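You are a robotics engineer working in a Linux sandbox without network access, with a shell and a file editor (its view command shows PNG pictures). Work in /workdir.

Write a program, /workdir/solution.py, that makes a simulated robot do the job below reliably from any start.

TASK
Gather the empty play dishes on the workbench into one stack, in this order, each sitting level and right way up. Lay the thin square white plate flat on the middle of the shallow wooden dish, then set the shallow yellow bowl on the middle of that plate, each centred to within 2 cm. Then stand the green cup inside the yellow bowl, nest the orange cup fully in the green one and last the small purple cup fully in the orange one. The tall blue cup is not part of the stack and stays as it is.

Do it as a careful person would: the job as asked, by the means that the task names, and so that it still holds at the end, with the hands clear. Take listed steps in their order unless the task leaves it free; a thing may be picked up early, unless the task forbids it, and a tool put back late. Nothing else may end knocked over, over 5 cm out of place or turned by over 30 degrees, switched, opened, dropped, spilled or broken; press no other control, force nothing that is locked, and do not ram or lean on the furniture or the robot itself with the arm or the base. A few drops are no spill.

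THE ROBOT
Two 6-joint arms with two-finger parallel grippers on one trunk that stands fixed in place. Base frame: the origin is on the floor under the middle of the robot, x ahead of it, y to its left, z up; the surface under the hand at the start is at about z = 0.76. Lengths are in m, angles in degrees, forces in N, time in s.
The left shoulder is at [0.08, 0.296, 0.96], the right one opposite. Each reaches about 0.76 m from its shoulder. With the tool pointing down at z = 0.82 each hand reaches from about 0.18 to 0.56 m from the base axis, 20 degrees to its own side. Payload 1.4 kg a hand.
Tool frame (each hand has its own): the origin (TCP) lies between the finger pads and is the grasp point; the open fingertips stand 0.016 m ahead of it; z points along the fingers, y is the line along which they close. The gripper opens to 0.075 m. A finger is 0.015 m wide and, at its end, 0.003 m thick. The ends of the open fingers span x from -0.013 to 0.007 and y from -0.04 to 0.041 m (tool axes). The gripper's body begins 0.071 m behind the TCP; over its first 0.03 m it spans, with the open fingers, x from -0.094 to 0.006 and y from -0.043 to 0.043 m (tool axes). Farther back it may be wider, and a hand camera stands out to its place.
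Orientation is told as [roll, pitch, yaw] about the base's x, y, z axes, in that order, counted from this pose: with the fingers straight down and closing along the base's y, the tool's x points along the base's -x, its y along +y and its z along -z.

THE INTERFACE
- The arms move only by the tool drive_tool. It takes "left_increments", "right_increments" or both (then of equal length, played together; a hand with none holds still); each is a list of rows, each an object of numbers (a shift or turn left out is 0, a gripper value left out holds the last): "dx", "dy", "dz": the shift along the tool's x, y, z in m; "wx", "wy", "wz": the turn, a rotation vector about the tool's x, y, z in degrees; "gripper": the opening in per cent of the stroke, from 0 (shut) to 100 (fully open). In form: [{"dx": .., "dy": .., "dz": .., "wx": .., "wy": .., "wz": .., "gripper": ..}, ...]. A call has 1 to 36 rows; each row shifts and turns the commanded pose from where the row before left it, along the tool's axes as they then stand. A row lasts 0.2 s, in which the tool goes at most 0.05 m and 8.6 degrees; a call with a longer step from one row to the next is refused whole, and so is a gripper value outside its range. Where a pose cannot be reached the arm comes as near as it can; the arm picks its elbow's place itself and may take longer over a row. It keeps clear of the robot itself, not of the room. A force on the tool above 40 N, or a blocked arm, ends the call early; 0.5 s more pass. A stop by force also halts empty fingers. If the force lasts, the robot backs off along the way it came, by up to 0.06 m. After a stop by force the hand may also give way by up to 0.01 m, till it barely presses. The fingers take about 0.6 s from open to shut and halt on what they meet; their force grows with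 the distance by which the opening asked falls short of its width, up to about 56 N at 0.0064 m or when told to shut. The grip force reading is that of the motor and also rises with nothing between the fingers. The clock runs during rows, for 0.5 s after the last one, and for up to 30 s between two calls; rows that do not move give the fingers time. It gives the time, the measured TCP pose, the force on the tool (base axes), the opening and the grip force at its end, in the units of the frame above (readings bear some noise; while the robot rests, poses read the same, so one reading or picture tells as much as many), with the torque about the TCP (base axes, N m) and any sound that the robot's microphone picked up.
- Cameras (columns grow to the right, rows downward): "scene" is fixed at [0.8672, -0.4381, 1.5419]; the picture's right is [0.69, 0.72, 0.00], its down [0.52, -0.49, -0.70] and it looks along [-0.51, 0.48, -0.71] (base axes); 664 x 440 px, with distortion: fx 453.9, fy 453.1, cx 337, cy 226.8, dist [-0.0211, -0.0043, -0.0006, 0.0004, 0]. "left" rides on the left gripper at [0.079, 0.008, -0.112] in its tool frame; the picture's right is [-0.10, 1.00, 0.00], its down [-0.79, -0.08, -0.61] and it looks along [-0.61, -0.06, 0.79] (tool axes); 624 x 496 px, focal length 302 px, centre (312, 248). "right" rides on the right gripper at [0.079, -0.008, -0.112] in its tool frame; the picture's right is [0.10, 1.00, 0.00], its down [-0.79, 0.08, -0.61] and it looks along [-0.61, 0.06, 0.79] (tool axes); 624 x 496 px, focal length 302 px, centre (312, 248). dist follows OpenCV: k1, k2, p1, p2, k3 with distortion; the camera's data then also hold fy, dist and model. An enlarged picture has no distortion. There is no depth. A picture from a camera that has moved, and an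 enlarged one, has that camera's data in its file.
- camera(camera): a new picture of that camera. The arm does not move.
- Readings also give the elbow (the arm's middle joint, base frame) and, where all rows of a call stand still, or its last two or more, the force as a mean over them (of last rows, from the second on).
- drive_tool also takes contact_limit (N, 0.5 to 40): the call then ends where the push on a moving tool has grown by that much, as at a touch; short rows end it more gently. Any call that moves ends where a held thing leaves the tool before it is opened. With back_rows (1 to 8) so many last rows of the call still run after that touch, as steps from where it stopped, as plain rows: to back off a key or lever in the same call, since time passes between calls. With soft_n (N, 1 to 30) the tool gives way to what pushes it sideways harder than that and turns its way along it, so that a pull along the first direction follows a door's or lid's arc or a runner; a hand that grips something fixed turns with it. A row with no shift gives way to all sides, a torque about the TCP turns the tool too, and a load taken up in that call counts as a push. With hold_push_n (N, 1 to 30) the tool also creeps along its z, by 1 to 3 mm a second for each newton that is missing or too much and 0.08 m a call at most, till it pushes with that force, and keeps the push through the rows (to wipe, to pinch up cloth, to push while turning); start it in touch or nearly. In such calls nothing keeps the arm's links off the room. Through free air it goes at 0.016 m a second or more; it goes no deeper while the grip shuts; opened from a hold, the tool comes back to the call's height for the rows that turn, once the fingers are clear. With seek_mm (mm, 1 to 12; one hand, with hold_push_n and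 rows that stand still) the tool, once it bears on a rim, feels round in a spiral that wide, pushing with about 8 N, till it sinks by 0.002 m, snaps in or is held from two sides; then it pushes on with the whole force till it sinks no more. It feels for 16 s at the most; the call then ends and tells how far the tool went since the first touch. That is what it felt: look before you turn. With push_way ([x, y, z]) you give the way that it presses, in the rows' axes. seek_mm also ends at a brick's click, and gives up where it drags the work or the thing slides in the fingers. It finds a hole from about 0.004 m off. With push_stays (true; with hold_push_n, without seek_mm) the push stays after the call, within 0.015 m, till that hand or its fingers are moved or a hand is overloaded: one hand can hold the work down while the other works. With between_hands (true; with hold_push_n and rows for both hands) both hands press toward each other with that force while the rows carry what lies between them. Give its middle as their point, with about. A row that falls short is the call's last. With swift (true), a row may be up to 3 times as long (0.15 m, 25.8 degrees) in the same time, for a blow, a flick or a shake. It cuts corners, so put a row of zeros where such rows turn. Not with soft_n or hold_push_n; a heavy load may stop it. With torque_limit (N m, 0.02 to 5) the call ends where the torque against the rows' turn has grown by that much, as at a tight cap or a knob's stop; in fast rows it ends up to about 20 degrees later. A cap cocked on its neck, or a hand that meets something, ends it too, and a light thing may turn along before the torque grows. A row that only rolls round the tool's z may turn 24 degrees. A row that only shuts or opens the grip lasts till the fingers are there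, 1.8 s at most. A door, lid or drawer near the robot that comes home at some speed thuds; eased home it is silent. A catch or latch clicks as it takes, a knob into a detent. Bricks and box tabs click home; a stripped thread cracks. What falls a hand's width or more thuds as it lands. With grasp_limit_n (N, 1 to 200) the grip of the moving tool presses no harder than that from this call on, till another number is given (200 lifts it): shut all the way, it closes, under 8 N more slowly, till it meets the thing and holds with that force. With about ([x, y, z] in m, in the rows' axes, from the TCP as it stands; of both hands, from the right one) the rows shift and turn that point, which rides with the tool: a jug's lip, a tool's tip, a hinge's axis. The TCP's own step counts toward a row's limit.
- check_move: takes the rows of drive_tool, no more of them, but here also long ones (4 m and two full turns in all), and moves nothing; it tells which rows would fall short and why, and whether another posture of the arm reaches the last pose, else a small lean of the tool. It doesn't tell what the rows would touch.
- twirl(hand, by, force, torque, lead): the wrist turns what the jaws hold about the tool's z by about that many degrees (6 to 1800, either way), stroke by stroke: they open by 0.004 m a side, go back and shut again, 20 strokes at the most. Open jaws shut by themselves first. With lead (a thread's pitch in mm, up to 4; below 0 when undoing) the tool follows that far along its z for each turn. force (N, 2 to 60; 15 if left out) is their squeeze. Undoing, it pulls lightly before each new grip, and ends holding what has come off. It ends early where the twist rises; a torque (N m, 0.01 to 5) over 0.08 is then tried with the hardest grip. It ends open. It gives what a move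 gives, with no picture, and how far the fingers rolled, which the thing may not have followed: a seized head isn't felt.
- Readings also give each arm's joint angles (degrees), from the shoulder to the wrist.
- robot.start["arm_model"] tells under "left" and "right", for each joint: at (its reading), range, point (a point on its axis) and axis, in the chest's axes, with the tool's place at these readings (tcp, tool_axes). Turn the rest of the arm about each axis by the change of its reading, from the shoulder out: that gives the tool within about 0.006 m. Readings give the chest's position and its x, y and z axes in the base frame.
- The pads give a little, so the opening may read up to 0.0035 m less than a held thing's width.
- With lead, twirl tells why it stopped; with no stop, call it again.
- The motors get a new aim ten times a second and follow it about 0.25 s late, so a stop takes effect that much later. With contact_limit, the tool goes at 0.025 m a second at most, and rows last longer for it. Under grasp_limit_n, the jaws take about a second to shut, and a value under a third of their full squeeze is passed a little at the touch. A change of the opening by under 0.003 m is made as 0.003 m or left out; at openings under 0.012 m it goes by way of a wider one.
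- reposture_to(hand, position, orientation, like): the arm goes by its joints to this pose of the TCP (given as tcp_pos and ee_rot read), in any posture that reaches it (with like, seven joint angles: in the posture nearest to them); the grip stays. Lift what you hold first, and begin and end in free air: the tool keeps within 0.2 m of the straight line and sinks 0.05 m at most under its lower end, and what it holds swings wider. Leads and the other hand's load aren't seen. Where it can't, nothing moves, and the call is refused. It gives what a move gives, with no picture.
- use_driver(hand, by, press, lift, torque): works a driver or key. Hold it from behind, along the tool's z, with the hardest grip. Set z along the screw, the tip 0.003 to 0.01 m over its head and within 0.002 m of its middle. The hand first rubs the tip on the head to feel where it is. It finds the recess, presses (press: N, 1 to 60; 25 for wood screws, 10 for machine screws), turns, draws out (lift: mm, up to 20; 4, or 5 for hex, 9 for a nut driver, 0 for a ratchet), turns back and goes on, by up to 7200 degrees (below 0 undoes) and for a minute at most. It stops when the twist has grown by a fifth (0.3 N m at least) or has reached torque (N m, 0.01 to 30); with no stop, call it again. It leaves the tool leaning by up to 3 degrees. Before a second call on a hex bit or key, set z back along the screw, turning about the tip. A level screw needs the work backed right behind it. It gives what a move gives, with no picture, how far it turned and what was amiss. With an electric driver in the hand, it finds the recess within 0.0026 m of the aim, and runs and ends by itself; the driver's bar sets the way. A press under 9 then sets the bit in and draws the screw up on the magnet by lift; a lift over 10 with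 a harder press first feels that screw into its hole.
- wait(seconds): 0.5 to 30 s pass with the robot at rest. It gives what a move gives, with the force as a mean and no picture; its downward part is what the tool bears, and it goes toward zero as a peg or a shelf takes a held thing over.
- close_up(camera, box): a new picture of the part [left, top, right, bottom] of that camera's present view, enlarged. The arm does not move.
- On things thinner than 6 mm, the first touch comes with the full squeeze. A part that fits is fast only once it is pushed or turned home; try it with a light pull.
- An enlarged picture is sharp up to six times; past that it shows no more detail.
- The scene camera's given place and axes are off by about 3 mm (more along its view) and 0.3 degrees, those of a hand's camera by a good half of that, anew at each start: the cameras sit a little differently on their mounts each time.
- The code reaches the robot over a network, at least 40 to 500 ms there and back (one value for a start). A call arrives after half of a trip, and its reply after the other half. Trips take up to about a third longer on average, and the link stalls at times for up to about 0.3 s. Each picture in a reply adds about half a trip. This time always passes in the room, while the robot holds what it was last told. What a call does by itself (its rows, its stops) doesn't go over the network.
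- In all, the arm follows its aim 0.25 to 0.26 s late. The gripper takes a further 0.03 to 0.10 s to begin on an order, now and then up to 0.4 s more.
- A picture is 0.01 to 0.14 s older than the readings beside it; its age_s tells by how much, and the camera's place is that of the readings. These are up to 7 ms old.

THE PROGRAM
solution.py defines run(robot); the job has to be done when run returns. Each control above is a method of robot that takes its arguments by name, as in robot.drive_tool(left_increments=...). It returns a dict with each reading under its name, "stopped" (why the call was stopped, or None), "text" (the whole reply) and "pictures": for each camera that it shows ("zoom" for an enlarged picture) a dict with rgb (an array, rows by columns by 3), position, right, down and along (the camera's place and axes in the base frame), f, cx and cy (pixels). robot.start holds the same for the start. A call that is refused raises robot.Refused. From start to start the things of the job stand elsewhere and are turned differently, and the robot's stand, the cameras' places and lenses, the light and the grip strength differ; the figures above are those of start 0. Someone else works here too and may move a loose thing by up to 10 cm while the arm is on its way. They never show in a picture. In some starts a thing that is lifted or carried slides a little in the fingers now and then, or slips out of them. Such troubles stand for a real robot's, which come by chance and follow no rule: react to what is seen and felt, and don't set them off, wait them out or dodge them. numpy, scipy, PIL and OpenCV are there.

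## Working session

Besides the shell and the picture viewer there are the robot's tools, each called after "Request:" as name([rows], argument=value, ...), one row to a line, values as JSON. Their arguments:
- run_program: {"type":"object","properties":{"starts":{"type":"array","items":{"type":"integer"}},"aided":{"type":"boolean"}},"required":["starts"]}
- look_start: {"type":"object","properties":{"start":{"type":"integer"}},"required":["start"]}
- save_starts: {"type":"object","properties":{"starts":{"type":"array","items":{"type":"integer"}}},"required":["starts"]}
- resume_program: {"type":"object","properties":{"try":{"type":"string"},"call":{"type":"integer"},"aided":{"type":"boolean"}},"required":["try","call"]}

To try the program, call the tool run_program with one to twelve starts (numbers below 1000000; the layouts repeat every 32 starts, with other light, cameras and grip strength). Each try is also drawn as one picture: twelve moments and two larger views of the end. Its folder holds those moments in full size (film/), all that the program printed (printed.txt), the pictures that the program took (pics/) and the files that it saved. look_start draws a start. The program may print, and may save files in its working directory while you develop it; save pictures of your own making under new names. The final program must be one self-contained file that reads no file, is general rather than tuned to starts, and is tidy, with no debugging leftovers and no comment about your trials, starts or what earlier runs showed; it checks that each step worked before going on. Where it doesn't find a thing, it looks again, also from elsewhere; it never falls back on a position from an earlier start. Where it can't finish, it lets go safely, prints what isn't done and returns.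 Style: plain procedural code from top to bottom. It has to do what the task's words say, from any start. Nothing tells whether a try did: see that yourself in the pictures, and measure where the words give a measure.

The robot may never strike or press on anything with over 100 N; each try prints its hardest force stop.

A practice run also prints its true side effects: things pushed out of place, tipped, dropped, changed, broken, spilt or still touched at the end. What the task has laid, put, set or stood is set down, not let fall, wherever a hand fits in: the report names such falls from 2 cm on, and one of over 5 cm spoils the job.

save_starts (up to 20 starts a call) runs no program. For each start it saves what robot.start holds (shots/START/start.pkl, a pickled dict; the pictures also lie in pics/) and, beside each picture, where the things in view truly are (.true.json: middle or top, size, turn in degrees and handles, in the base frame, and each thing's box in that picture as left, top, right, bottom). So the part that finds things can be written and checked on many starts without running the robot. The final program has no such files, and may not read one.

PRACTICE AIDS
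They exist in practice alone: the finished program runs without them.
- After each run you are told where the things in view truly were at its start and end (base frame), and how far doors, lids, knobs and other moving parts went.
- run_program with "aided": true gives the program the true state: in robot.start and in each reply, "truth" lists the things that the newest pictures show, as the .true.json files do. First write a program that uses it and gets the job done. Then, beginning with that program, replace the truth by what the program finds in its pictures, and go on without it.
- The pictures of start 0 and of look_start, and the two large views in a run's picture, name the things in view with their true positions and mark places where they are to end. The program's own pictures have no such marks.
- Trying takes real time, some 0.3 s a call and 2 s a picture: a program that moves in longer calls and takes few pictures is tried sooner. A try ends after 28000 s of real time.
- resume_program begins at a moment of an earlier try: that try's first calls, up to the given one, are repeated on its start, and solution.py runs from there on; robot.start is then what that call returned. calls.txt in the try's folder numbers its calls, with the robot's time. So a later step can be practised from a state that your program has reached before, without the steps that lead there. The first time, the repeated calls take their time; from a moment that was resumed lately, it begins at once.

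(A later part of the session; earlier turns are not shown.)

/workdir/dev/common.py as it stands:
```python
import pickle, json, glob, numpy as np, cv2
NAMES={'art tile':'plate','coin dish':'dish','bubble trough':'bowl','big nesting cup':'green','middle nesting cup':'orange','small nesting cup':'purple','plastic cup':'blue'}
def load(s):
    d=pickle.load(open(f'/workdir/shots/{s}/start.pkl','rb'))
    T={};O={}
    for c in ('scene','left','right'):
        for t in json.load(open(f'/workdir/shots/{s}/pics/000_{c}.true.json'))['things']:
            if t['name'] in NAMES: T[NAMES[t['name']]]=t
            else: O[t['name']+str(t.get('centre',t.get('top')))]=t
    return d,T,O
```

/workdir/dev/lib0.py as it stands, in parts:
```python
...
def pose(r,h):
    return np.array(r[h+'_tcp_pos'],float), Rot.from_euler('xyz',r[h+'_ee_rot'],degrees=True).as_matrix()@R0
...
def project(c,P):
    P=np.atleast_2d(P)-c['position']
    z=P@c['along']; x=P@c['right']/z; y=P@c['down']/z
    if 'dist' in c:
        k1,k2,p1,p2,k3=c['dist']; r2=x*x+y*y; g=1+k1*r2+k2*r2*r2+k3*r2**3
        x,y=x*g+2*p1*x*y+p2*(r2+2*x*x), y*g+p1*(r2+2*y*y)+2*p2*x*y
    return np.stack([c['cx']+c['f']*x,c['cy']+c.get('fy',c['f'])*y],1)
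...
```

View /workdir/dev/z.png

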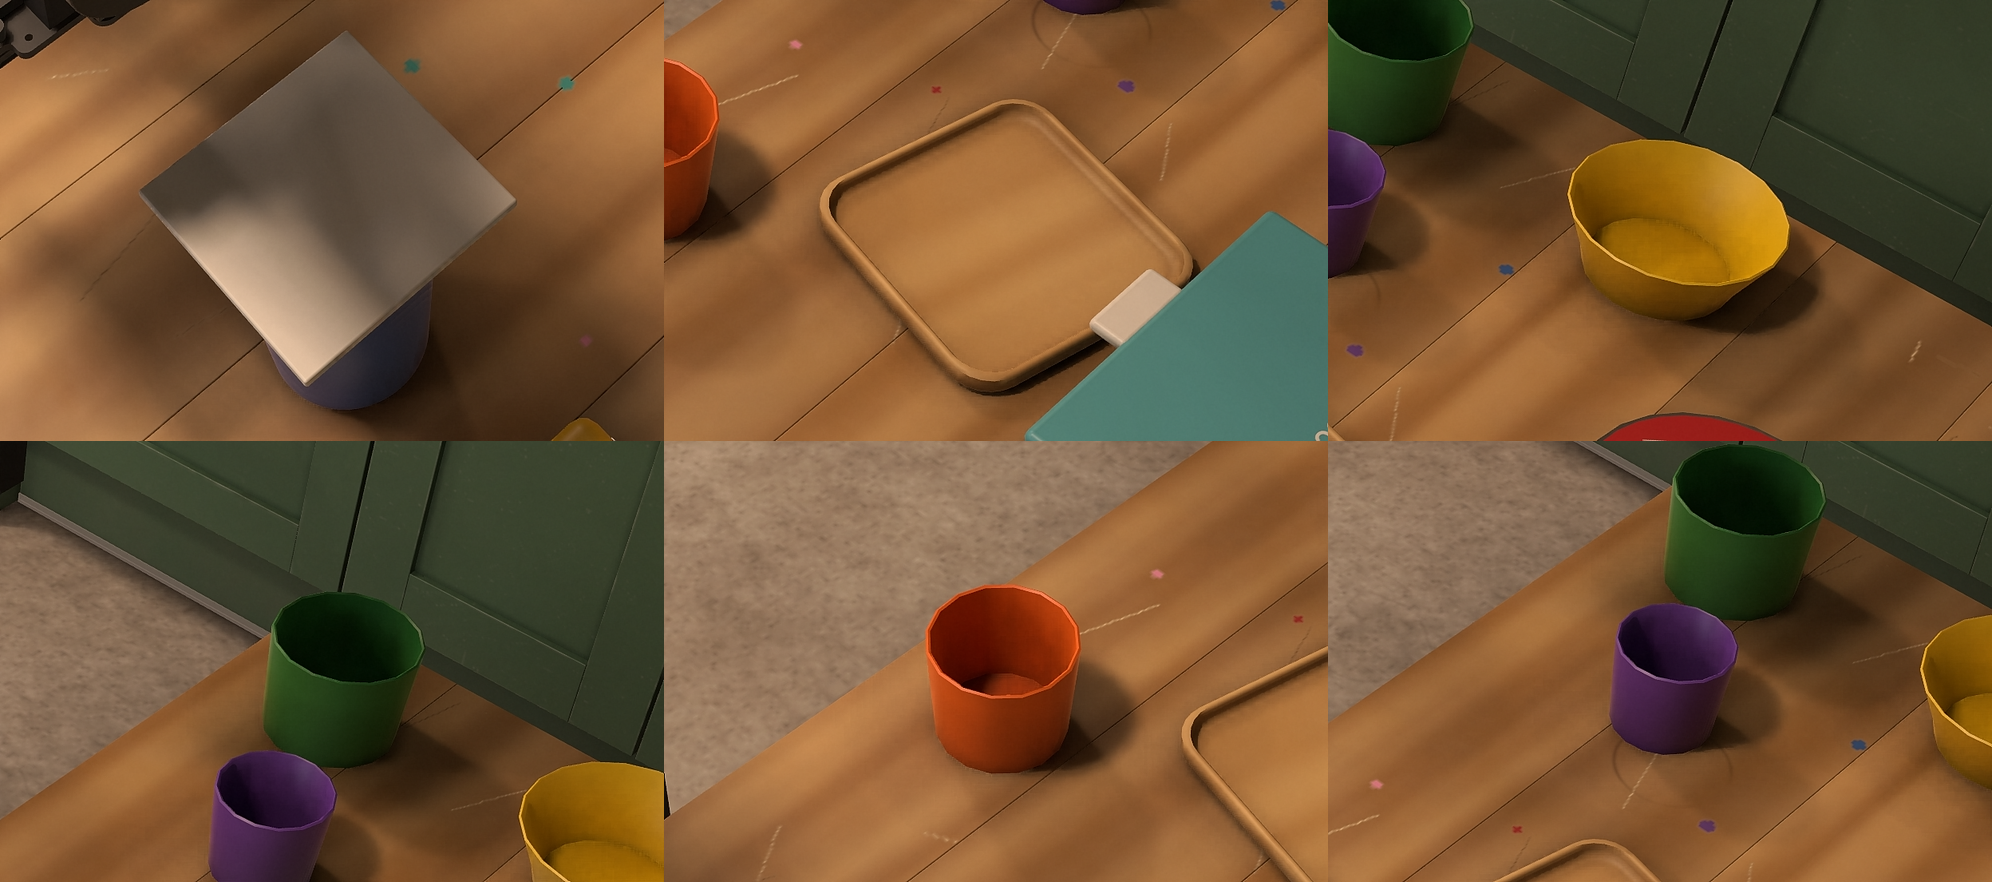

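View /workdir/dev/g.png

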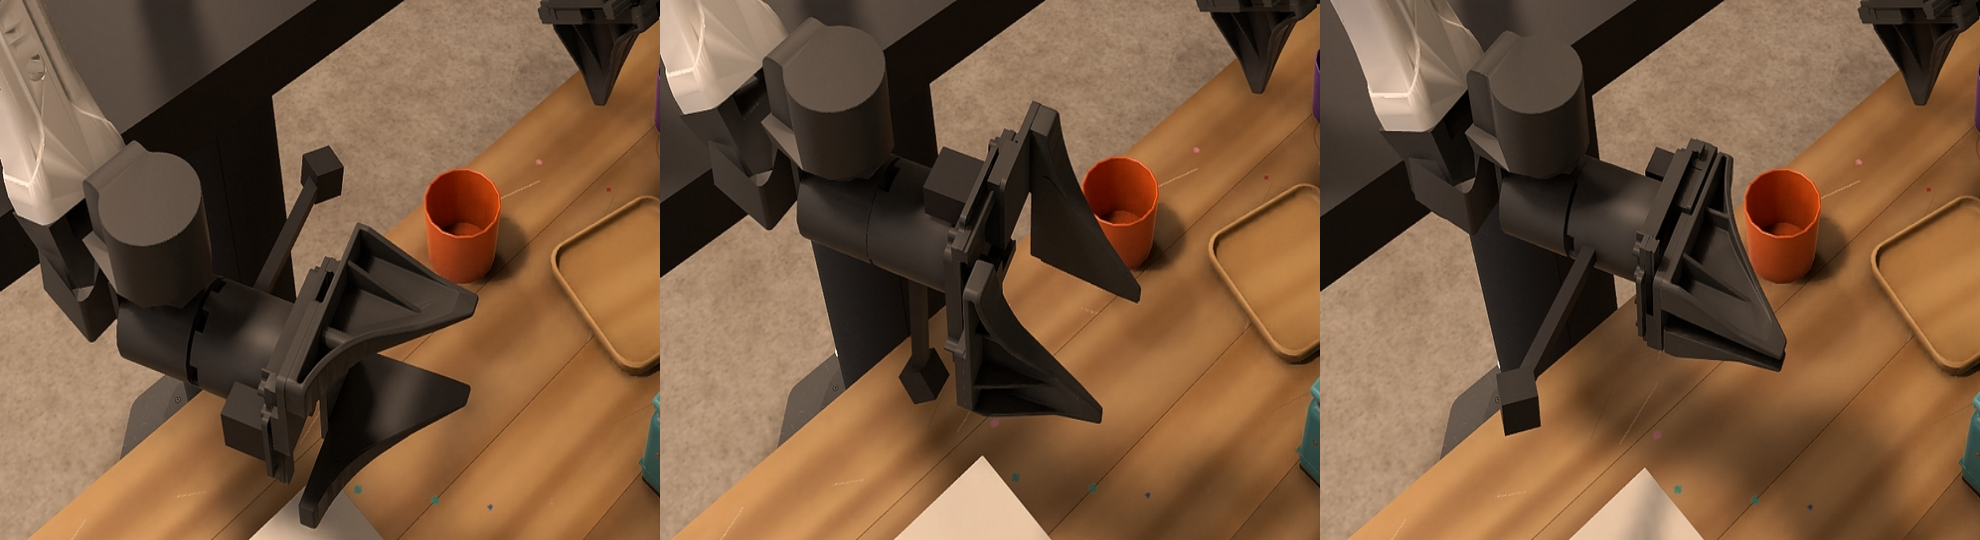

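```bash
cd /workdir/dev; cat > kin.py <<'E'
import numpy as np
from scipy.spatial.transform import Rotation as Rot
UP=np.array([0.,0.,1.])
BASE={'left':np.array([0.06,0.3,0.96]),'right':np.array([0.06,-0.3,0.96])}
L1,L2,OFF=0.264,np.hypot(0.245,0.06),np.degrees(np.arctan2(0.06,0.245))
def ik(h,p,R):
    """p (...,3) R (...,3,3) -> q (...,6), stretch"""
    x,z=R[...,0],R[...,2]
    W=p-0.0443*x-0.166*z-BASE[h]
    q1=np.arctan2(W[...,1],W[...,0])
    er=np.stack([np.cos(q1),np.sin(q1),0*q1],-1); n=np.stack([-np.sin(q1),np.cos(q1),0*q1],-1)
    zr,zn,zz=(z*er).sum(-1),(z*n).sum(-1),z[...,2]
    pitch=np.arctan2(-zr,-zz)+np.pi
    q5=np.arcsin(np.clip(zn,-1,1))
    r=np.hypot(W[...,0],W[...,1])-0.02-0.0741*np.sin(pitch); hgt=W[...,2]-0.0741*np.cos(pitch)
    d=np.hypot(r,hgt)
    bend=np.arccos(np.clip((d*d-L1*L1-L2*L2)/(2*L1*L2),-1,1))
    q2=np.arctan2(r,hgt)-np.arctan2(L2*np.sin(bend),L1+L2*np.cos(bend))
    q3=bend+np.radians(OFF)
    q4=pitch-q2-q3
    x0=np.cos(pitch)[...,None]*er-np.sin(pitch)[...,None]*UP
    q6=np.arctan2((np.cross(x0,x)*z).sum(-1),(x0*x).sum(-1))
    return np.degrees(np.stack([q1,q2,q3,q4,q5,q6],-1)),d
E
python3 -c "
from kin import *
from lib0 import pose
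import pickle
L=pickle.load(open('../runs/003_start0/log.pkl','rb'))
np.set_printoptions(precision=1,suppress=True)
for k,r in L:
    if k in('left','right'):
        q,d=ik(k,*pose(r,k)); print(k,q,round(d,3),r[k+'_joint angles'])
print(L[-2][1].keys())
"
```

```text
left [ 8.8 25.4 79.9 74.6  0.   8.6] 0.433 [-8.8, 25.3, 0.0, 80.0, 74.6, 90.0, -8.6]
left [ 8.8 25.5 79.9 74.7  0.   8.6] 0.433 [-8.8, 25.3, 0.0, 80.0, 74.6, 90.0, -8.6]
left [ 8.8 25.5 79.9 74.7  0.   8.6] 0.433 [-8.8, 25.3, 0.0, 80.0, 74.6, 90.0, -8.6]
left [ 8.8 25.4 79.5 74.7  0.   8.6] 0.434 [-8.8, 25.4, 0.0, 79.5, 74.7, 90.0, -8.6]
left [ 8.8 25.6 78.7 75.4  0.1  8.7] 0.436 [-8.8, 25.5, 0.0, 78.8, 75.4, 90.0, -8.6]
left [ 8.8 25.8 78.1 75.7  0.   8.6] 0.437 [-8.8, 25.6, 0.0, 78.3, 75.6, 90.0, -8.7]
left [ 8.8 25.9 77.8 75.9  0.   8.7] 0.438 [-8.8, 25.8, 0.0, 78.0, 75.8, 90.0, -8.7]
left [ 8.7 26.3 77.4 75.8  0.   8.6] 0.439 [-8.7, 26.3, 0.0, 77.4, 75.9, 90.0, -8.7]
left [ 8.9 26.4 76.9 76.1  0.   8.8] 0.44 [-8.9, 26.3, 0.0, 77.1, 76.1, 90.0, -8.8]
left [ 9.  26.7 76.7 76.1  0.   8.9] 0.44 [-9.0, 26.6, 0.0, 76.8, 76.1, 90.0, -8.9]
left [ 10.7   6.8 118.8  25.2  -5.    9.4] 0.314 [-10.7, 6.8, 0.0, 118.8, 25.2, 85.0, -9.5]
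left [13.3 28.5 93.8 27.8 -6.3 11.4] 0.395 [-13.3, 28.4, 0.0, 93.9, 27.7, 83.7, -11.4]
left [-23.5  18.4 104.1  29.9  11.3 -20.5] 0.364 [23.5, 18.3, 0.0, 104.2, 30.0, 101.2, 20.5]
right [ 0.3 29.5 66.7 83.1  0.3 -0.1] 0.462 [0.3, 29.4, 0.0, 66.8, 83.1, 89.7, 0.0]
right [  4.2  26.1 128.1 -65.   25.9  89.9] 0.28 [4.2, 26.0, 0.0, 128.1, -64.9, 64.2, 89.9]
right [ 10.7  16.8 130.  -56.6  19.5   0.4] 0.273 [10.7, 16.8, 0.0, 130.1, -56.7, 70.6, 0.4]
right [ 17.7  21.6 135.5 -67.4  12.4 -89.5] 0.252 [17.7, 21.6, 0.0, 135.5, -67.5, 77.6, -89.5]
dict_keys(['stopped', 'text', 'clock', 'left_tcp_pos', 'left_ee_rot', 'left_contact_force', 'left_ft_torque', 'left_opening', 'left_gripper_force', 'left_joint angles', 'left_elbow', 'right_tcp_pos', 'right_ee_rot', 'right_contact_force', 'right_ft_torque', 'right_opening', 'right_gripper_force', 'right_joint angles', 'right_elbow', "right joints allow a turn about the tool's z of", 'chest position', 'chest axes', 'truth', 'pictures'])
```

```bash
cd /workdir/dev; cat > reach.py <<'E'
from kin import *
from common import load
def ok(h,p,R,dm=0.50):
    q,d=ik(h,p,R)
    return (d<dm)&(q[...,2]<168)&(abs(q[...,3])<82)&(abs(q[...,4])<82)&(abs(q[...,5])<104)&(q[...,1]<112)
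def pinch(az,s,psi,beta):
    er=np.stack([np.cos(az),np.sin(az),0*az],-1)
    w=np.cos(beta)*UP+np.sin(beta)*er; n=np.cos(beta)*er-np.sin(beta)*UP
    y=s*n; x0=np.cross(y,-w)
    z=-w*np.cos(psi)-x0*np.sin(psi); x=x0*np.cos(psi)-w*np.sin(psi)
    return er,np.stack([x,y,z],-1)
P={'bowl':(0.051,0.041,20,0.769),'green':(0.038,0.06,2.5,0.773),'orange':(0.033,0.056,2.5,0.777),'purple':(0.028,0.052,2.5,0.781)}
az=np.radians(np.arange(0,360,5.))
if __name__=='__main__':
  for s in range(32):
    d,T,O=load(s); D=np.array(T['dish']['centre'])
    out=f'{s:2d} dish {D[:2]} '
    for k,(r,hh,b,z0) in P.items():
        c=np.array(T[k]['centre']); res=[]
        for h in('left','right'):
            best=[None,None,None]
            for psi in range(70,-1,-5):
                for sg in(1,-1):
                    er,R=pinch(az,sg,np.radians(psi),np.radians(b))
                    a=np.array([c[0],c[1],0.76+hh])+r*er
                    e=np.array([D[0],D[1],z0+hh])+r*er
                    A=(ok(h,a,R)&ok(h,a+0.07*UP,R)).any(); B=(ok(h,e,R)&ok(h,e+0.07*UP,R)).any()
                    if A: best[0]=psi
                    if B: best[1]=psi
                    if A and B: best[2]=psi
            res.append('/'.join('--' if v is None else '%2d'%v for v in best))
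        out+=f' | {k[0]} L {res[0]} R {res[1][:5]}'
    print(out)
E
python3 reach.py
```

```text
 0 dish [0.529 0.137]  | b L  0/ 0/ 0 R --/25 | g L  0/ 0/ 0 R --/45 | o L  0/ 0/ 0 R  0/45 | p L  0/ 0/ 0 R 65/45
 1 dish [ 0.573 -0.01 ]  | b L  0/ 0/ 0 R 45/ 0 | g L  0/35/35 R --/35 | o L  0/35/35 R  0/35 | p L  0/35/35 R 30/35
 2 dish [0.469 0.018]  | b L  0/ 0/ 0 R 35/ 0 | g L  0/ 0/ 0 R --/ 0 | o L  0/ 0/ 0 R  0/ 0 | p L  0/ 0/ 0 R 30/ 0
 3 dish [ 0.523 -0.124]  | b L  0/ 0/ 0 R 30/ 0 | g L  0/45/45 R 35/ 0 | o L 30/45/45 R  0/ 0 | p L  0/45/45 R  0/ 0
 4 dish [ 0.572 -0.088]  | b L  0/25/25 R 60/ 0 | g L  0/45/45 R --/25 | o L  0/45/45 R  0/25 | p L  0/45/45 R  0/25
 5 dish [0.552 0.117]  | b L  0/ 0/ 0 R --/25 | g L  0/ 0/ 0 R --/45 | o L  0/ 0/ 0 R 35/50 | p L  0/ 0/ 0 R 70/50
 6 dish [0.562 0.05 ]  | b L  0/ 0/ 0 R --/ 0 | g L  0/25/25 R --/40 | o L  0/25/25 R  0/40 | p L  0/30/30 R 50/40
 7 dish [ 0.46  -0.084]  | b L  0/ 0/ 0 R  0/ 0 | g L  0/25/25 R  0/ 0 | o L  0/25/25 R  0/ 0 | p L  0/25/25 R  0/ 0
 8 dish [0.534 0.059]  | b L  0/ 0/ 0 R --/ 0 | g L  0/ 0/ 0 R --/35 | o L  0/ 0/ 0 R --/35 | p L  0/ 0/ 0 R --/35
 9 dish [ 0.53  -0.009]  | b L  0/ 0/ 0 R 55/ 0 | g L  0/25/25 R --/25 | o L  0/30/30 R 30/25 | p L  0/30/30 R 55/25
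10 dish [ 0.519 -0.071]  | b L  0/ 0/ 0 R  0/ 0 | g L  0/35/35 R 55/ 0 | o L  0/35/35 R  0/ 0 | p L  0/35/35 R  0/ 0
11 dish [0.506 0.174]  | b L  0/ 0/ 0 R --/30 | g L  0/ 0/ 0 R 65/50 | o L  0/ 0/ 0 R  0/50 | p L  0/ 0/ 0 R 40/50
12 dish [0.566 0.007]  | b L  0/ 0/ 0 R --/ 0 | g L  0/35/35 R --/35 | o L  0/35/35 R  0/35 | p L  0/35/35 R 35/35
13 dish [ 0.595 -0.114]  | b L  0/40/40 R 60/ 0 | g L  0/55/55 R --/30 | o L  0/55/55 R  0/30 | p L  0/55/55 R 30/30
14 dish [ 0.395 -0.344]  | b L 60/60/60 R  0/ 0 | g L  0/70/70 R  0/ 0 | o L 25/70/70 R  0/ 0 | p L 25/70/70 R  0/ 0
15 dish [ 0.478 -0.019]  | b L  0/ 0/ 0 R 35/ 0 | g L  0/ 0/ 0 R --/ 0 | o L  0/ 0/ 0 R  0/ 0 | p L  0/ 0/ 0 R 45/ 0
16 dish [ 0.468 -0.103]  | b L  0/ 0/ 0 R  0/ 0 | g L  0/30/30 R 45/ 0 | o L  0/30/30 R  0/ 0 | p L  0/30/30 R  0/ 0
17 dish [ 0.528 -0.004]  | b L  0/ 0/ 0 R 40/ 0 | g L  0/25/25 R 20/25 | o L 20/25/25 R  0/25 | p L  0/25/25 R  0/25
18 dish [0.477 0.03 ]  | b L  0/ 0/ 0 R 55/ 0 | g L  0/ 0/ 0 R --/ 0 | o L  0/ 0/ 0 R  0/ 0 | p L  0/ 0/ 0 R 40/ 0
19 dish [0.525 0.004]  | b L  0/ 0/ 0 R 35/ 0 | g L  0/25/25 R 40/25 | o L  0/25/25 R  0/25 | p L  0/25/25 R  0/25
20 dish [0.577 0.062]  | b L  0/ 0/ 0 R --/ 0 | g L  0/30/30 R --/45 | o L  0/30/30 R  0/45 | p L  0/30/30 R 55/45
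21 dish [0.519 0.046]  | b L  0/ 0/ 0 R 70/ 0 | g L  0/ 0/ 0 R --/30 | o L  0/ 0/ 0 R 40/30 | p L  0/ 0/ 0 R 65/30
22 dish [ 0.567 -0.017]  | b L  0/ 0/ 0 R 50/ 0 | g L  0/35/35 R 65/30 | o L  0/35/35 R  0/30 | p L  0/35/35 R 45/35
23 dish [0.511 0.061]  | b L  0/ 0/ 0 R --/ 0 | g L  0/ 0/ 0 R --/30 | o L  0/ 0/ 0 R  0/30 | p L  0/ 0/ 0 R 55/30
24 dish [ 0.538 -0.052]  | b L  0/ 0/ 0 R 50/ 0 | g L  0/35/35 R --/ 0 | o L  0/35/35 R  0/ 0 | p L  0/35/35 R 25/20
25 dish [0.506 0.047]  | b L  0/ 0/ 0 R 45/ 0 | g L  0/ 0/ 0 R --/25 | o L  0/ 0/ 0 R  0/30 | p L  0/ 0/ 0 R 50/30
26 dish [0.463 0.141]  | b L  0/ 0/ 0 R 70/ 0 | g L  0/ 0/ 0 R --/35 | o L  0/ 0/ 0 R  0/35 | p L  0/ 0/ 0 R 70/35
27 dish [ 0.474 -0.121]  | b L  0/ 0/ 0 R  0/ 0 | g L  0/35/35 R 55/ 0 | o L  0/35/35 R  0/ 0 | p L  0/35/35 R  0/ 0
28 dish [0.515 0.125]  | b L  0/ 0/ 0 R --/ 0 | g L  0/ 0/ 0 R --/40 | o L  0/ 0/ 0 R 30/40 | p L  0/ 0/ 0 R --/45
29 dish [ 0.633 -0.042]  | b L  0/40/40 R --/ 0 | g L  0/55/55 R 60/45 | o L  0/55/55 R  0/45 | p L  0/55/55 R 30/45
30 dish [ 0.559 -0.088]  | b L  0/ 0/ 0 R 60/ 0 | g L  0/45/45 R --/ 0 | o L  0/45/45 R  0/20 | p L  0/45/45 R 35/25
31 dish [ 0.589 -0.062]  | b L  0/25/25 R --/ 0 | g L  0/45/45 R 55/30 | o L  0/45/45 R  0/30 | p L  0/45/45 R  0/35
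```

```bash
cd /workdir/dev; cat > reach2.py <<'E'
from reach import *
for c in [(0.5,-0.2),(0.5,-0.25),(0.5,-0.3),(0.55,-0.2),(0.55,-0.25),(0.55,-0.3),(0.6,-0.2),(0.6,-0.3),(0.45,-0.3),(0.42,-0.25)]:
  for pit in (0,10,20):
    s=''
    for hd in range(-90,91,10):
        a=np.radians(hd); t=np.radians(pit)
        z=np.array([np.cos(a)*np.cos(t),np.sin(a)*np.cos(t),-np.sin(t)]); ch=''
        for sg in (1,-1):
            y=sg*(UP-z*z[2]); y/=np.linalg.norm(y); R=np.stack([np.cross(y,z),y,z],-1)
            p=np.array([c[0],c[1],0.862])-0.055*z
            ch+='+-'[sg<0] if ok('right',p,R) and ok('right',p-0.03*z,R) else '.'
        s+=f' {hd}{ch}'
    print(c,pit,s)
E
python3 reach2.py
```

```text
(0.5, -0.2) 0  -90.. -80.. -70.. -60.. -50.. -40.. -30.. -20.. -10.. 0.. 10.. 20.. 30.. 40.. 50.. 60.. 70.. 80.. 90..
(0.5, -0.2) 10  -90.. -80.. -70.. -60.. -50.- -40.- -30.- -20.- -10.- 0.. 10.. 20.. 30.. 40+. 50+. 60+. 70+. 80.. 90..
(0.5, -0.2) 20  -90.. -80.. -70.. -60.. -50.- -40.- -30.- -20.- -10+- 0+- 10+- 20+- 30+- 40+. 50+. 60+. 70+. 80+. 90..
(0.5, -0.25) 0  -90.. -80.. -70.. -60.. -50.. -40.. -30.. -20.. -10.. 0.. 10.. 20.. 30.. 40.. 50.. 60.. 70.. 80.. 90..
(0.5, -0.25) 10  -90.. -80.. -70.. -60.. -50.- -40.- -30.- -20.- -10.. 0.. 10.. 20.. 30+. 40+. 50+. 60+. 70.. 80.. 90..
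(0.5, -0.25) 20  -90.. -80.. -70.. -60.- -50.- -40.- -30.- -20.- -10+- 0.- 10+- 20+. 30+. 40+. 50+. 60+. 70+. 80.. 90..
(0.5, -0.3) 0  -90.. -80.. -70.. -60.. -50.. -40.. -30.. -20.. -10.. 0.. 10.. 20.. 30.. 40.. 50.. 60.. 70.. 80.. 90..
(0.5, -0.3) 10  -90.. -80.. -70.. -60.- -50.- -40.- -30.- -20.. -10.. 0.. 10.. 20.. 30+. 40+. 50+. 60+. 70.. 80.. 90..
(0.5, -0.3) 20  -90.. -80.. -70.. -60.- -50.- -40.- -30.- -20+- -10.- 0+- 10+. 20+- 30+. 40+. 50+. 60+. 70.. 80.. 90..
(0.55, -0.2) 0  -90.. -80.. -70.. -60.. -50.. -40.. -30.. -20.. -10.. 0.. 10.. 20.. 30.. 40.. 50.. 60+. 70.. 80.. 90..
(0.55, -0.2) 10  -90.. -80.. -70.. -60.. -50.- -40.- -30.- -20+- -10.- 0.. 10.. 20.. 30+. 40+. 50+. 60+. 70+. 80.. 90..
(0.55, -0.2) 20  -90.. -80.. -70.. -60.. -50.- -40.- -30.- -20.- -10+- 0+- 10+- 20+- 30+- 40+. 50+. 60+. 70+. 80.. 90..
(0.55, -0.25) 0  -90.. -80.. -70.. -60.. -50.. -40.. -30.. -20.. -10.. 0.. 10.. 20.. 30.. 40.. 50.. 60.. 70.. 80.. 90..
(0.55, -0.25) 10  -90.. -80.. -70.. -60.. -50.- -40.- -30.- -20.- -10.. 0.. 10.. 20.. 30+. 40+. 50+. 60+. 70+. 80.. 90..
(0.55, -0.25) 20  -90.. -80.. -70.. -60.- -50.- -40.- -30.- -20.- -10+- 0+- 10+- 20+- 30+. 40+. 50+. 60+. 70+. 80.. 90..
(0.55, -0.3) 0  -90.. -80.. -70.. -60.. -50.- -40.. -30.. -20.. -10.. 0.. 10.. 20.. 30.. 40.. 50+. 60.. 70.. 80.. 90..
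(0.55, -0.3) 10  -90.. -80.. -70.. -60.- -50.- -40.- -30.- -20.- -10.. 0.. 10.. 20+. 30+. 40+. 50+. 60+. 70.. 80.. 90..
(0.55, -0.3) 20  -90.. -80.. -70.. -60.- -50.- -40.- -30.- -20+- -10+- 0+- 10+- 20+- 30+. 40+. 50+. 60+. 70.. 80.. 90..
(0.6, -0.2) 0  -90.. -80.. -70.. -60.. -50.. -40.- -30.- -20.. -10.. 0.. 10.. 20.. 30.. 40.. 50+. 60+. 70.. 80.. 90..
(0.6, -0.2) 10  -90.. -80.. -70.. -60.. -50.- -40.- -30.- -20+- -10+- 0.- 10.. 20+. 30+- 40+- 50+. 60+. 70+. 80.. 90..
(0.6, -0.2) 20  -90.. -80.. -70.. -60.. -50.- -40.- -30.- -20.- -10+- 0+- 10+- 20+- 30+- 40+. 50+. 60+. 70+. 80.. 90..
(0.6, -0.3) 0  -90.. -80.. -70.. -60.. -50.- -40.- -30.. -20.. -10.. 0.. 10.. 20.. 30.. 40+. 50+. 60.. 70.. 80.. 90..
(0.6, -0.3) 10  -90.. -80.. -70.. -60.- -50.- -40.- -30+- -20.- -10.- 0.. 10+. 20+. 30+- 40+. 50+. 60+. 70.. 80.. 90..
(0.6, -0.3) 20  -90.. -80.. -70.. -60.- -50.- -40.- -30.- -20+- -10+- 0+- 10+- 20+- 30+. 40+. 50+. 60+. 70.. 80.. 90..
(0.45, -0.3) 0  -90.. -80.. -70.. -60.. -50.. -40.. -30.. -20.. -10.. 0.. 10.. 20.. 30.. 40.. 50.. 60.. 70.. 80.. 90..
(0.45, -0.3) 10  -90.. -80.. -70.. -60.- -50.- -40.- -30.- -20.. -10.. 0.. 10.. 20.. 30+. 40+. 50+. 60+. 70.. 80.. 90..
(0.45, -0.3) 20  -90.. -80.. -70.. -60.- -50.- -40.- -30.- -20.- -10.. 0.. 10.. 20+. 30+. 40+. 50+. 60+. 70.. 80.. 90..
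(0.42, -0.25) 0  -90.. -80.. -70.. -60.. -50.. -40.. -30.. -20.. -10.. 0.. 10.. 20.. 30.. 40.. 50.. 60.. 70.. 80.. 90..
(0.42, -0.25) 10  -90.. -80.. -70.. -60.. -50.- -40.- -30.- -20.- -10.. 0.. 10.. 20.. 30.. 40+. 50+. 60+. 70.. 80.. 90..
(0.42, -0.25) 20  -90.. -80.. -70.. -60.- -50.- -40.- -30.- -20.- -10.. 0.. 10.. 20.. 30+. 40+. 50+. 60+. 70+. 80.. 90..
```

```bash
cd /workdir/dev; cat > fing.py <<'E'
from common import *
from lib0 import pose,project
d,T,O=load(0)
c=d['pictures']['right']; p,R=pose(d,'right')
img=c['rgb']; img=(255*(img/255.)**0.55).astype(np.uint8)
out=[]
for yy in (0.0375,-0.0375):
    xs=np.arange(0.03,-0.11,-0.0002); zs=np.arange(-0.11,0.03,0.0002)
    X,Z=np.meshgrid(xs,zs)
    P=p+np.stack([X,0*X+yy,Z],-1).reshape(-1,3)@R.T
    uv=project(c,P).reshape(*X.shape,2).astype(np.float32)
    o=cv2.remap(img,uv[...,0],uv[...,1],cv2.INTER_LINEAR)
    for v in range(-110,31,10):
        i=int((0.03-v/1000)/0.0002); j=int((v/1000+0.11)/0.0002)
        col=(255,0,0) if v==0 else (0,255,255)
        o[::4,min(i,699)]=col; o[min(j,699),::4]=col
        cv2.putText(o,str(v),(i,12),0,0.35,(255,255,255)); cv2.putText(o,str(v),(0,j),0,0.35,(255,255,255))
    out.append(o)
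ys=np.arange(-0.07,0.07,0.0002)
Y,Z=np.meshgrid(ys,zs)
P=p+np.stack([0*Y+0.006,Y,Z],-1).reshape(-1,3)@R.T
uv=project(c,P).reshape(*Y.shape,2).astype(np.float32)
o=cv2.remap(img,uv[...,0],uv[...,1],cv2.INTER_LINEAR)
for v in range(-110,71,10):
    i=int((v/1000+0.07)/0.0002); j=int((v/1000+0.11)/0.0002)
    if 0<=i<700: o[::4,i]=(0,255,255); cv2.putText(o,str(v),(i,12),0,0.35,(255,255,255))
    if j<700: o[j,::4]=(0,255,255); cv2.putText(o,str(v),(0,j),0,0.35,(255,255,255))
out.append(o[:700,:700])
cv2.imwrite('f.png',np.hstack([o[:700,:700] for o in out])[...,::-1])
for s in range(4):
  d=load(s)[0]
  for h in ('left','right'):
    c=d['pictures'][h]; p,R=pose(d,h)
    print(h,np.round(R.T@(c['position']-p),4),np.round(R.T@c['right'],3),np.round(R.T@c['along'],3),c['f'],c['cx'],c['cy'],c['rgb'].shape,'dist' in c)
E
python3 fing.py
```

```text
left [ 0.0783  0.0078 -0.1119] [-0.096  0.995  0.001] [-0.608 -0.059  0.792] 301.8 312.0 248.0 (496, 624, 3) False
right [ 0.0791 -0.0078 -0.1124] [0.099 0.995 0.001] [-0.608  0.059  0.792] 301.8 312.0 248.0 (496, 624, 3) False
left [ 0.0795  0.0078 -0.1123] [-0.097  0.995  0.   ] [-0.612 -0.06   0.789] 301.8 312.0 248.0 (496, 624, 3) False
right [ 0.079  -0.0078 -0.1123] [0.099 0.995 0.002] [-0.612  0.059  0.789] 301.8 312.0 248.0 (496, 624, 3) False
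left [ 0.0795  0.008  -0.1123] [-0.098  0.995 -0.001] [-0.609 -0.06   0.791] 301.8 312.0 248.0 (496, 624, 3) False
right [ 0.0789 -0.0078 -0.1124] [0.096 0.995 0.   ] [-0.61   0.058  0.791] 301.8 312.0 248.0 (496, 624, 3) False
left [ 0.0795  0.0071 -0.1114] [-0.098  0.995  0.   ] [-0.61 -0.06  0.79] 301.8 312.0 248.0 (496, 624, 3) False
right [ 0.0791 -0.0074 -0.1126] [0.097 0.995 0.   ] [-0.61   0.059  0.79 ] 301.8 312.0 248.0 (496, 624, 3) False
```

View /workdir/dev/f.png

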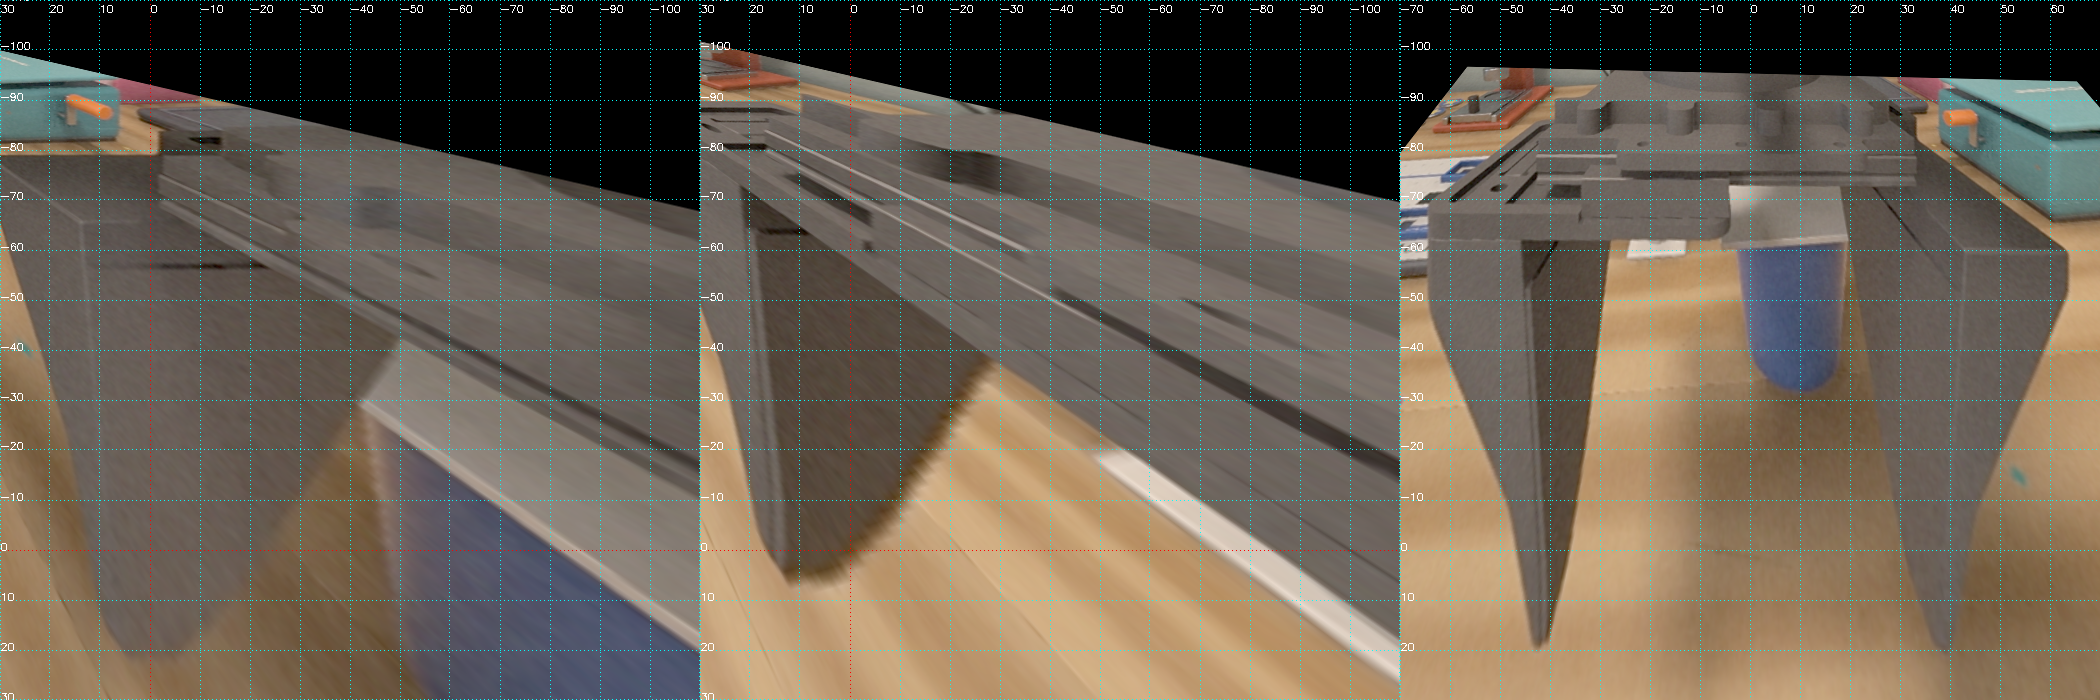

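```bash
cd /workdir/dev; cat > col.py <<'E'
from common import *
from lib0 import project
G={'bowl':(0.053,0.038,0.041),'green':(0.04,0.036,0.06),'orange':(0.035,0.031,0.056),'purple':(0.03,0.027,0.052),'blue':(0.030,0.026,0.05)}
a=np.linspace(0,2*np.pi,28,endpoint=False); ring=np.stack([np.cos(a),np.sin(a),0*a],1)
S={k:[] for k in list(G)+['wood','plate','dish']}
for s in range(32):
    d,T,O=load(s); c=d['pictures']['scene']; im=cv2.GaussianBlur(c['rgb'],(0,0),0.7); hsv=cv2.cvtColor(im.astype(np.float32)/255,cv2.COLOR_RGB2HSV)
    def px(P,er=7):
        m=np.zeros(im.shape[:2],np.uint8); cv2.fillConvexPoly(m,cv2.convexHull(project(c,P).round().astype(np.int32)),1)
        return cv2.erode(m,np.ones((er,er)))>0
    line=f'{s:2d}'
    for k,(rt,rb,h) in G.items():
        p=np.array(T[k]['centre']); p[2]=0.76
        if k=='blue': continue
        m=px(np.vstack([p+rb*ring,p+rt*ring+[0,0,h]])); v=hsv[m]; S[k].append(v)
        line+=f' | {k[0]} h{np.percentile(v[:,0],5):.0f}-{np.percentile(v[:,0],95):.0f} s{np.percentile(v[:,1],5):.2f}-{np.percentile(v[:,1],95):.2f} v{np.percentile(v[:,2],5):.2f}'
    p=np.array(T['dish']['centre']); v=hsv[px(p+0.04*ring)]
    line+=f' | dish h{np.median(v[:,0]):.0f} s{np.median(v[:,1]):.2f}'
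    p[2]=0.76;v=hsv[px(p+0.16*ring)&~px(p+0.09*ring)]
    line+=f' wood h{np.median(v[:,0]):.0f} s{np.median(v[:,1]):.2f}-{np.percentile(v[:,1],80):.2f}'
    p=np.array(T['plate']['centre']); v=hsv[px(p+0.04*ring)]
    line+=f' plate h{np.median(v[:,0]):.0f} s{np.median(v[:,1]):.2f} v{np.percentile(v[:,2],5):.2f}'
    print(line)
ims=[load(s)[0]['pictures']['left']['rgb'] for s in (1,2,3,4,6,8,10,12,13,14,19,29)]
cv2.imwrite('l.png',cv2.resize(np.vstack([np.hstack(ims[i*4:i*4+4]) for i in range(3)]),None,fx=.75,fy=.75,interpolation=cv2.INTER_AREA)[...,::-1])
E
python3 col.py
```

```text
 0 | b h36-40 s0.78-0.99 v0.41 | g h92-116 s0.56-0.93 v0.06 | o h8-18 s0.84-1.00 v0.29 | p h285-323 s0.41-0.80 v0.09 | dish h30 s0.63 wood h28 s0.63-0.66 plate h29 s0.31 v0.35
 1 | b h34-41 s0.58-0.95 v0.30 | g h75-120 s0.59-0.92 v0.04 | o h8-18 s0.83-1.00 v0.26 | p h267-344 s0.42-0.87 v0.06 | dish h30 s0.49 wood h29 s0.46-0.51 plate h31 s0.19 v0.89
 2 | b h42-46 s0.70-0.97 v0.43 | g h85-124 s0.52-0.79 v0.13 | o h15-21 s0.77-0.97 v0.35 | p h22-331 s0.37-0.65 v0.16 | dish h33 s0.55 wood h31 s0.56-0.60 plate h33 s0.17 v0.72
 3 | b h39-45 s0.57-0.99 v0.38 | g h99-120 s0.39-0.86 v0.04 | o h7-19 s0.54-1.00 v0.20 | p h258-327 s0.17-0.94 v0.03 | dish h32 s0.44 wood h30 s0.41-0.45 plate h34 s0.06 v0.93
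 4 | b h37-43 s0.76-0.99 v0.33 | g h93-114 s0.60-0.91 v0.03 | o h6-19 s0.67-1.00 v0.20 | p h260-346 s0.16-0.89 v0.02 | dish h32 s0.55 wood h30 s0.54-0.57 plate h34 s0.21 v0.84
 5 | b h38-44 s0.52-1.00 v0.28 | g h78-120 s0.55-1.00 v0.02 | o h5-20 s0.73-1.00 v0.15 | p h255-339 s0.37-0.92 v0.02 | dish h35 s0.47 wood h32 s0.45-0.50 plate h44 s0.14 v0.51
 6 | b h40-46 s0.73-0.97 v0.35 | g h85-123 s0.52-0.86 v0.10 | o h9-20 s0.79-1.00 v0.25 | p h266-332 s0.38-0.77 v0.10 | dish h35 s0.49 wood h32 s0.48-0.51 plate h39 s0.09 v0.84
 7 | b h37-42 s0.83-1.00 v0.42 | g h82-114 s0.53-0.91 v0.09 | o h9-19 s0.84-1.00 v0.27 | p h278-342 s0.39-0.84 v0.09 | dish h32 s0.59 wood h30 s0.59-0.64 plate h33 s0.26 v0.84
 8 | b h37-43 s0.81-0.98 v0.33 | g h61-117 s0.56-0.92 v0.07 | o h9-21 s0.81-0.99 v0.27 | p h18-340 s0.43-0.84 v0.07 | dish h32 s0.57 wood h30 s0.58-0.61 plate h32 s0.23 v0.71
 9 | b h35-41 s0.56-1.00 v0.35 | g h81-120 s0.55-0.94 v0.03 | o h4-20 s0.80-1.00 v0.16 | p h258-345 s0.41-0.93 v0.04 | dish h31 s0.50 wood h30 s0.47-0.49 plate h32 s0.17 v0.55
10 | b h35-41 s0.60-1.00 v0.31 | g h78-120 s0.53-0.95 v0.02 | o h7-18 s0.63-1.00 v0.26 | p h263-342 s0.36-0.90 v0.06 | dish h31 s0.50 wood h30 s0.51-0.59 plate h32 s0.20 v0.88
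11 | b h37-43 s0.79-0.99 v0.36 | g h74-122 s0.53-0.92 v0.04 | o h4-19 s0.74-1.00 v0.16 | p h260-347 s0.40-0.92 v0.03 | dish h31 s0.52 wood h29 s0.51-0.62 plate h32 s0.15 v0.98
12 | b h43-46 s0.81-0.98 v0.47 | g h87-120 s0.55-0.81 v0.13 | o h11-20 s0.82-1.00 v0.28 | p h269-342 s0.40-0.83 v0.11 | dish h35 s0.52 wood h33 s0.51-0.55 plate h43 s0.12 v0.89
13 | b h40-44 s0.74-0.95 v0.59 | g h101-119 s0.57-0.83 v0.14 | o h15-20 s0.79-0.98 v0.50 | p h275-303 s0.42-0.65 v0.25 | dish h33 s0.54 wood h31 s0.55-0.59 plate h36 s0.15 v0.96
14 | b h35-40 s0.66-1.00 v0.30 | g h76-120 s0.56-0.95 v0.03 | o h6-17 s0.71-1.00 v0.23 | p h268-337 s0.43-0.89 v0.05 | dish h28 s0.58 wood h26 s0.54-0.58 plate h24 s0.21 v0.71
15 | b h37-42 s0.65-1.00 v0.29 | g h76-120 s0.59-0.93 v0.03 | o h5-24 s0.64-1.00 v0.14 | p h19-344 s0.37-0.93 v0.02 | dish h34 s0.50 wood h33 s0.47-0.50 plate h40 s0.20 v0.84
16 | b h39-45 s0.77-0.98 v0.42 | g h86-120 s0.55-0.93 v0.06 | o h12-20 s0.74-1.00 v0.34 | p h271-331 s0.32-0.73 v0.15 | dish h34 s0.52 wood h32 s0.54-0.57 plate h38 s0.14 v0.83
17 | b h35-45 s0.71-0.97 v0.45 | g h80-114 s0.55-0.79 v0.17 | o h11-19 s0.78-1.00 v0.40 | p h280-343 s0.37-0.63 v0.20 | dish h33 s0.57 wood h32 s0.55-0.60 plate h43 s0.12 v0.95
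18 | b h41-45 s0.78-0.97 v0.45 | g h92-120 s0.56-0.94 v0.05 | o h12-20 s0.82-1.00 v0.32 | p h274-326 s0.43-0.77 v0.12 | dish h34 s0.57 wood h32 s0.57-0.60 plate h36 s0.21 v0.57
19 | b h37-41 s0.78-1.00 v0.33 | g h83-117 s0.54-0.91 v0.04 | o h7-18 s0.83-1.00 v0.22 | p h273-335 s0.39-0.83 v0.06 | dish h31 s0.57 wood h29 s0.55-0.60 plate h29 s0.22 v0.83
20 | b h35-41 s0.71-0.99 v0.45 | g h93-115 s0.40-0.82 v0.08 | o h7-19 s0.69-1.00 v0.19 | p h272-314 s0.28-0.86 v0.04 | dish h31 s0.51 wood h29 s0.50-0.58 plate h60 s0.03 v1.00
21 | b h38-43 s0.78-1.00 v0.28 | g h73-124 s0.54-0.94 v0.03 | o h4-21 s0.70-1.00 v0.15 | p h240-347 s0.33-0.93 v0.03 | dish h32 s0.50 wood h30 s0.45-0.49 plate h30 s0.16 v0.43
22 | b h35-42 s0.68-1.00 v0.34 | g h54-117 s0.52-0.94 v0.03 | o h5-20 s0.63-1.00 v0.14 | p h9-347 s0.29-0.93 v0.02 | dish h30 s0.53 wood h29 s0.49-0.52 plate h31 s0.24 v0.91
23 | b h37-42 s0.69-0.99 v0.33 | g h85-117 s0.56-0.91 v0.05 | o h6-19 s0.82-1.00 v0.20 | p h277-339 s0.39-0.81 v0.07 | dish h30 s0.59 wood h28 s0.59-0.62 plate h28 s0.24 v0.75
24 | b h40-45 s0.73-0.98 v0.46 | g h96-125 s0.53-0.90 v0.08 | o h11-20 s0.80-1.00 v0.35 | p h274-301 s0.44-0.73 v0.13 | dish h34 s0.57 wood h33 s0.55-0.59 plate h44 s0.15 v0.94
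25 | b h41-46 s0.78-0.98 v0.49 | g h88-120 s0.57-0.91 v0.07 | o h12-20 s0.81-1.00 v0.35 | p h271-331 s0.43-0.69 v0.18 | dish h34 s0.53 wood h32 s0.54-0.58 plate h40 s0.14 v0.97
26 | b h39-45 s0.72-0.98 v0.48 | g h98-115 s0.59-0.89 v0.09 | o h11-20 s0.82-1.00 v0.30 | p h280-321 s0.38-0.78 v0.10 | dish h33 s0.57 wood h31 s0.58-0.62 plate h35 s0.25 v0.62
27 | b h37-43 s0.79-0.98 v0.40 | g h75-117 s0.53-0.92 v0.06 | o h9-19 s0.77-1.00 v0.28 | p h268-348 s0.37-0.83 v0.08 | dish h32 s0.55 wood h30 s0.54-0.58 plate h34 s0.18 v0.95
28 | b h38-44 s0.78-0.99 v0.30 | g h89-124 s0.49-0.92 v0.03 | o h3-19 s0.73-1.00 v0.15 | p h255-337 s0.40-0.92 v0.04 | dish h31 s0.48 wood h29 s0.47-0.50 plate h28 s0.14 v0.67
29 | b h36-41 s0.72-1.00 v0.31 | g h69-120 s0.25-1.00 v0.03 | o h5-18 s0.71-1.00 v0.21 | p h259-330 s0.31-1.00 v0.03 | dish h30 s0.52 wood h28 s0.50-0.54 plate h29 s0.18 v0.92
30 | b h38-43 s0.73-1.00 v0.30 | g h82-120 s0.62-1.00 v0.03 | o h6-19 s0.82-1.00 v0.23 | p h267-337 s0.43-0.89 v0.04 | dish h33 s0.50 wood h31 s0.47-0.51 plate h36 s0.19 v0.84
31 | b h43-48 s0.73-0.98 v0.31 | g h106-123 s0.26-0.88 v0.05 | o h6-21 s0.45-1.00 v0.15 | p h254-317 s0.32-0.92 v0.05 | dish h37 s0.42 wood h35 s0.37-0.40 plate h76 s0.05 v0.84
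```

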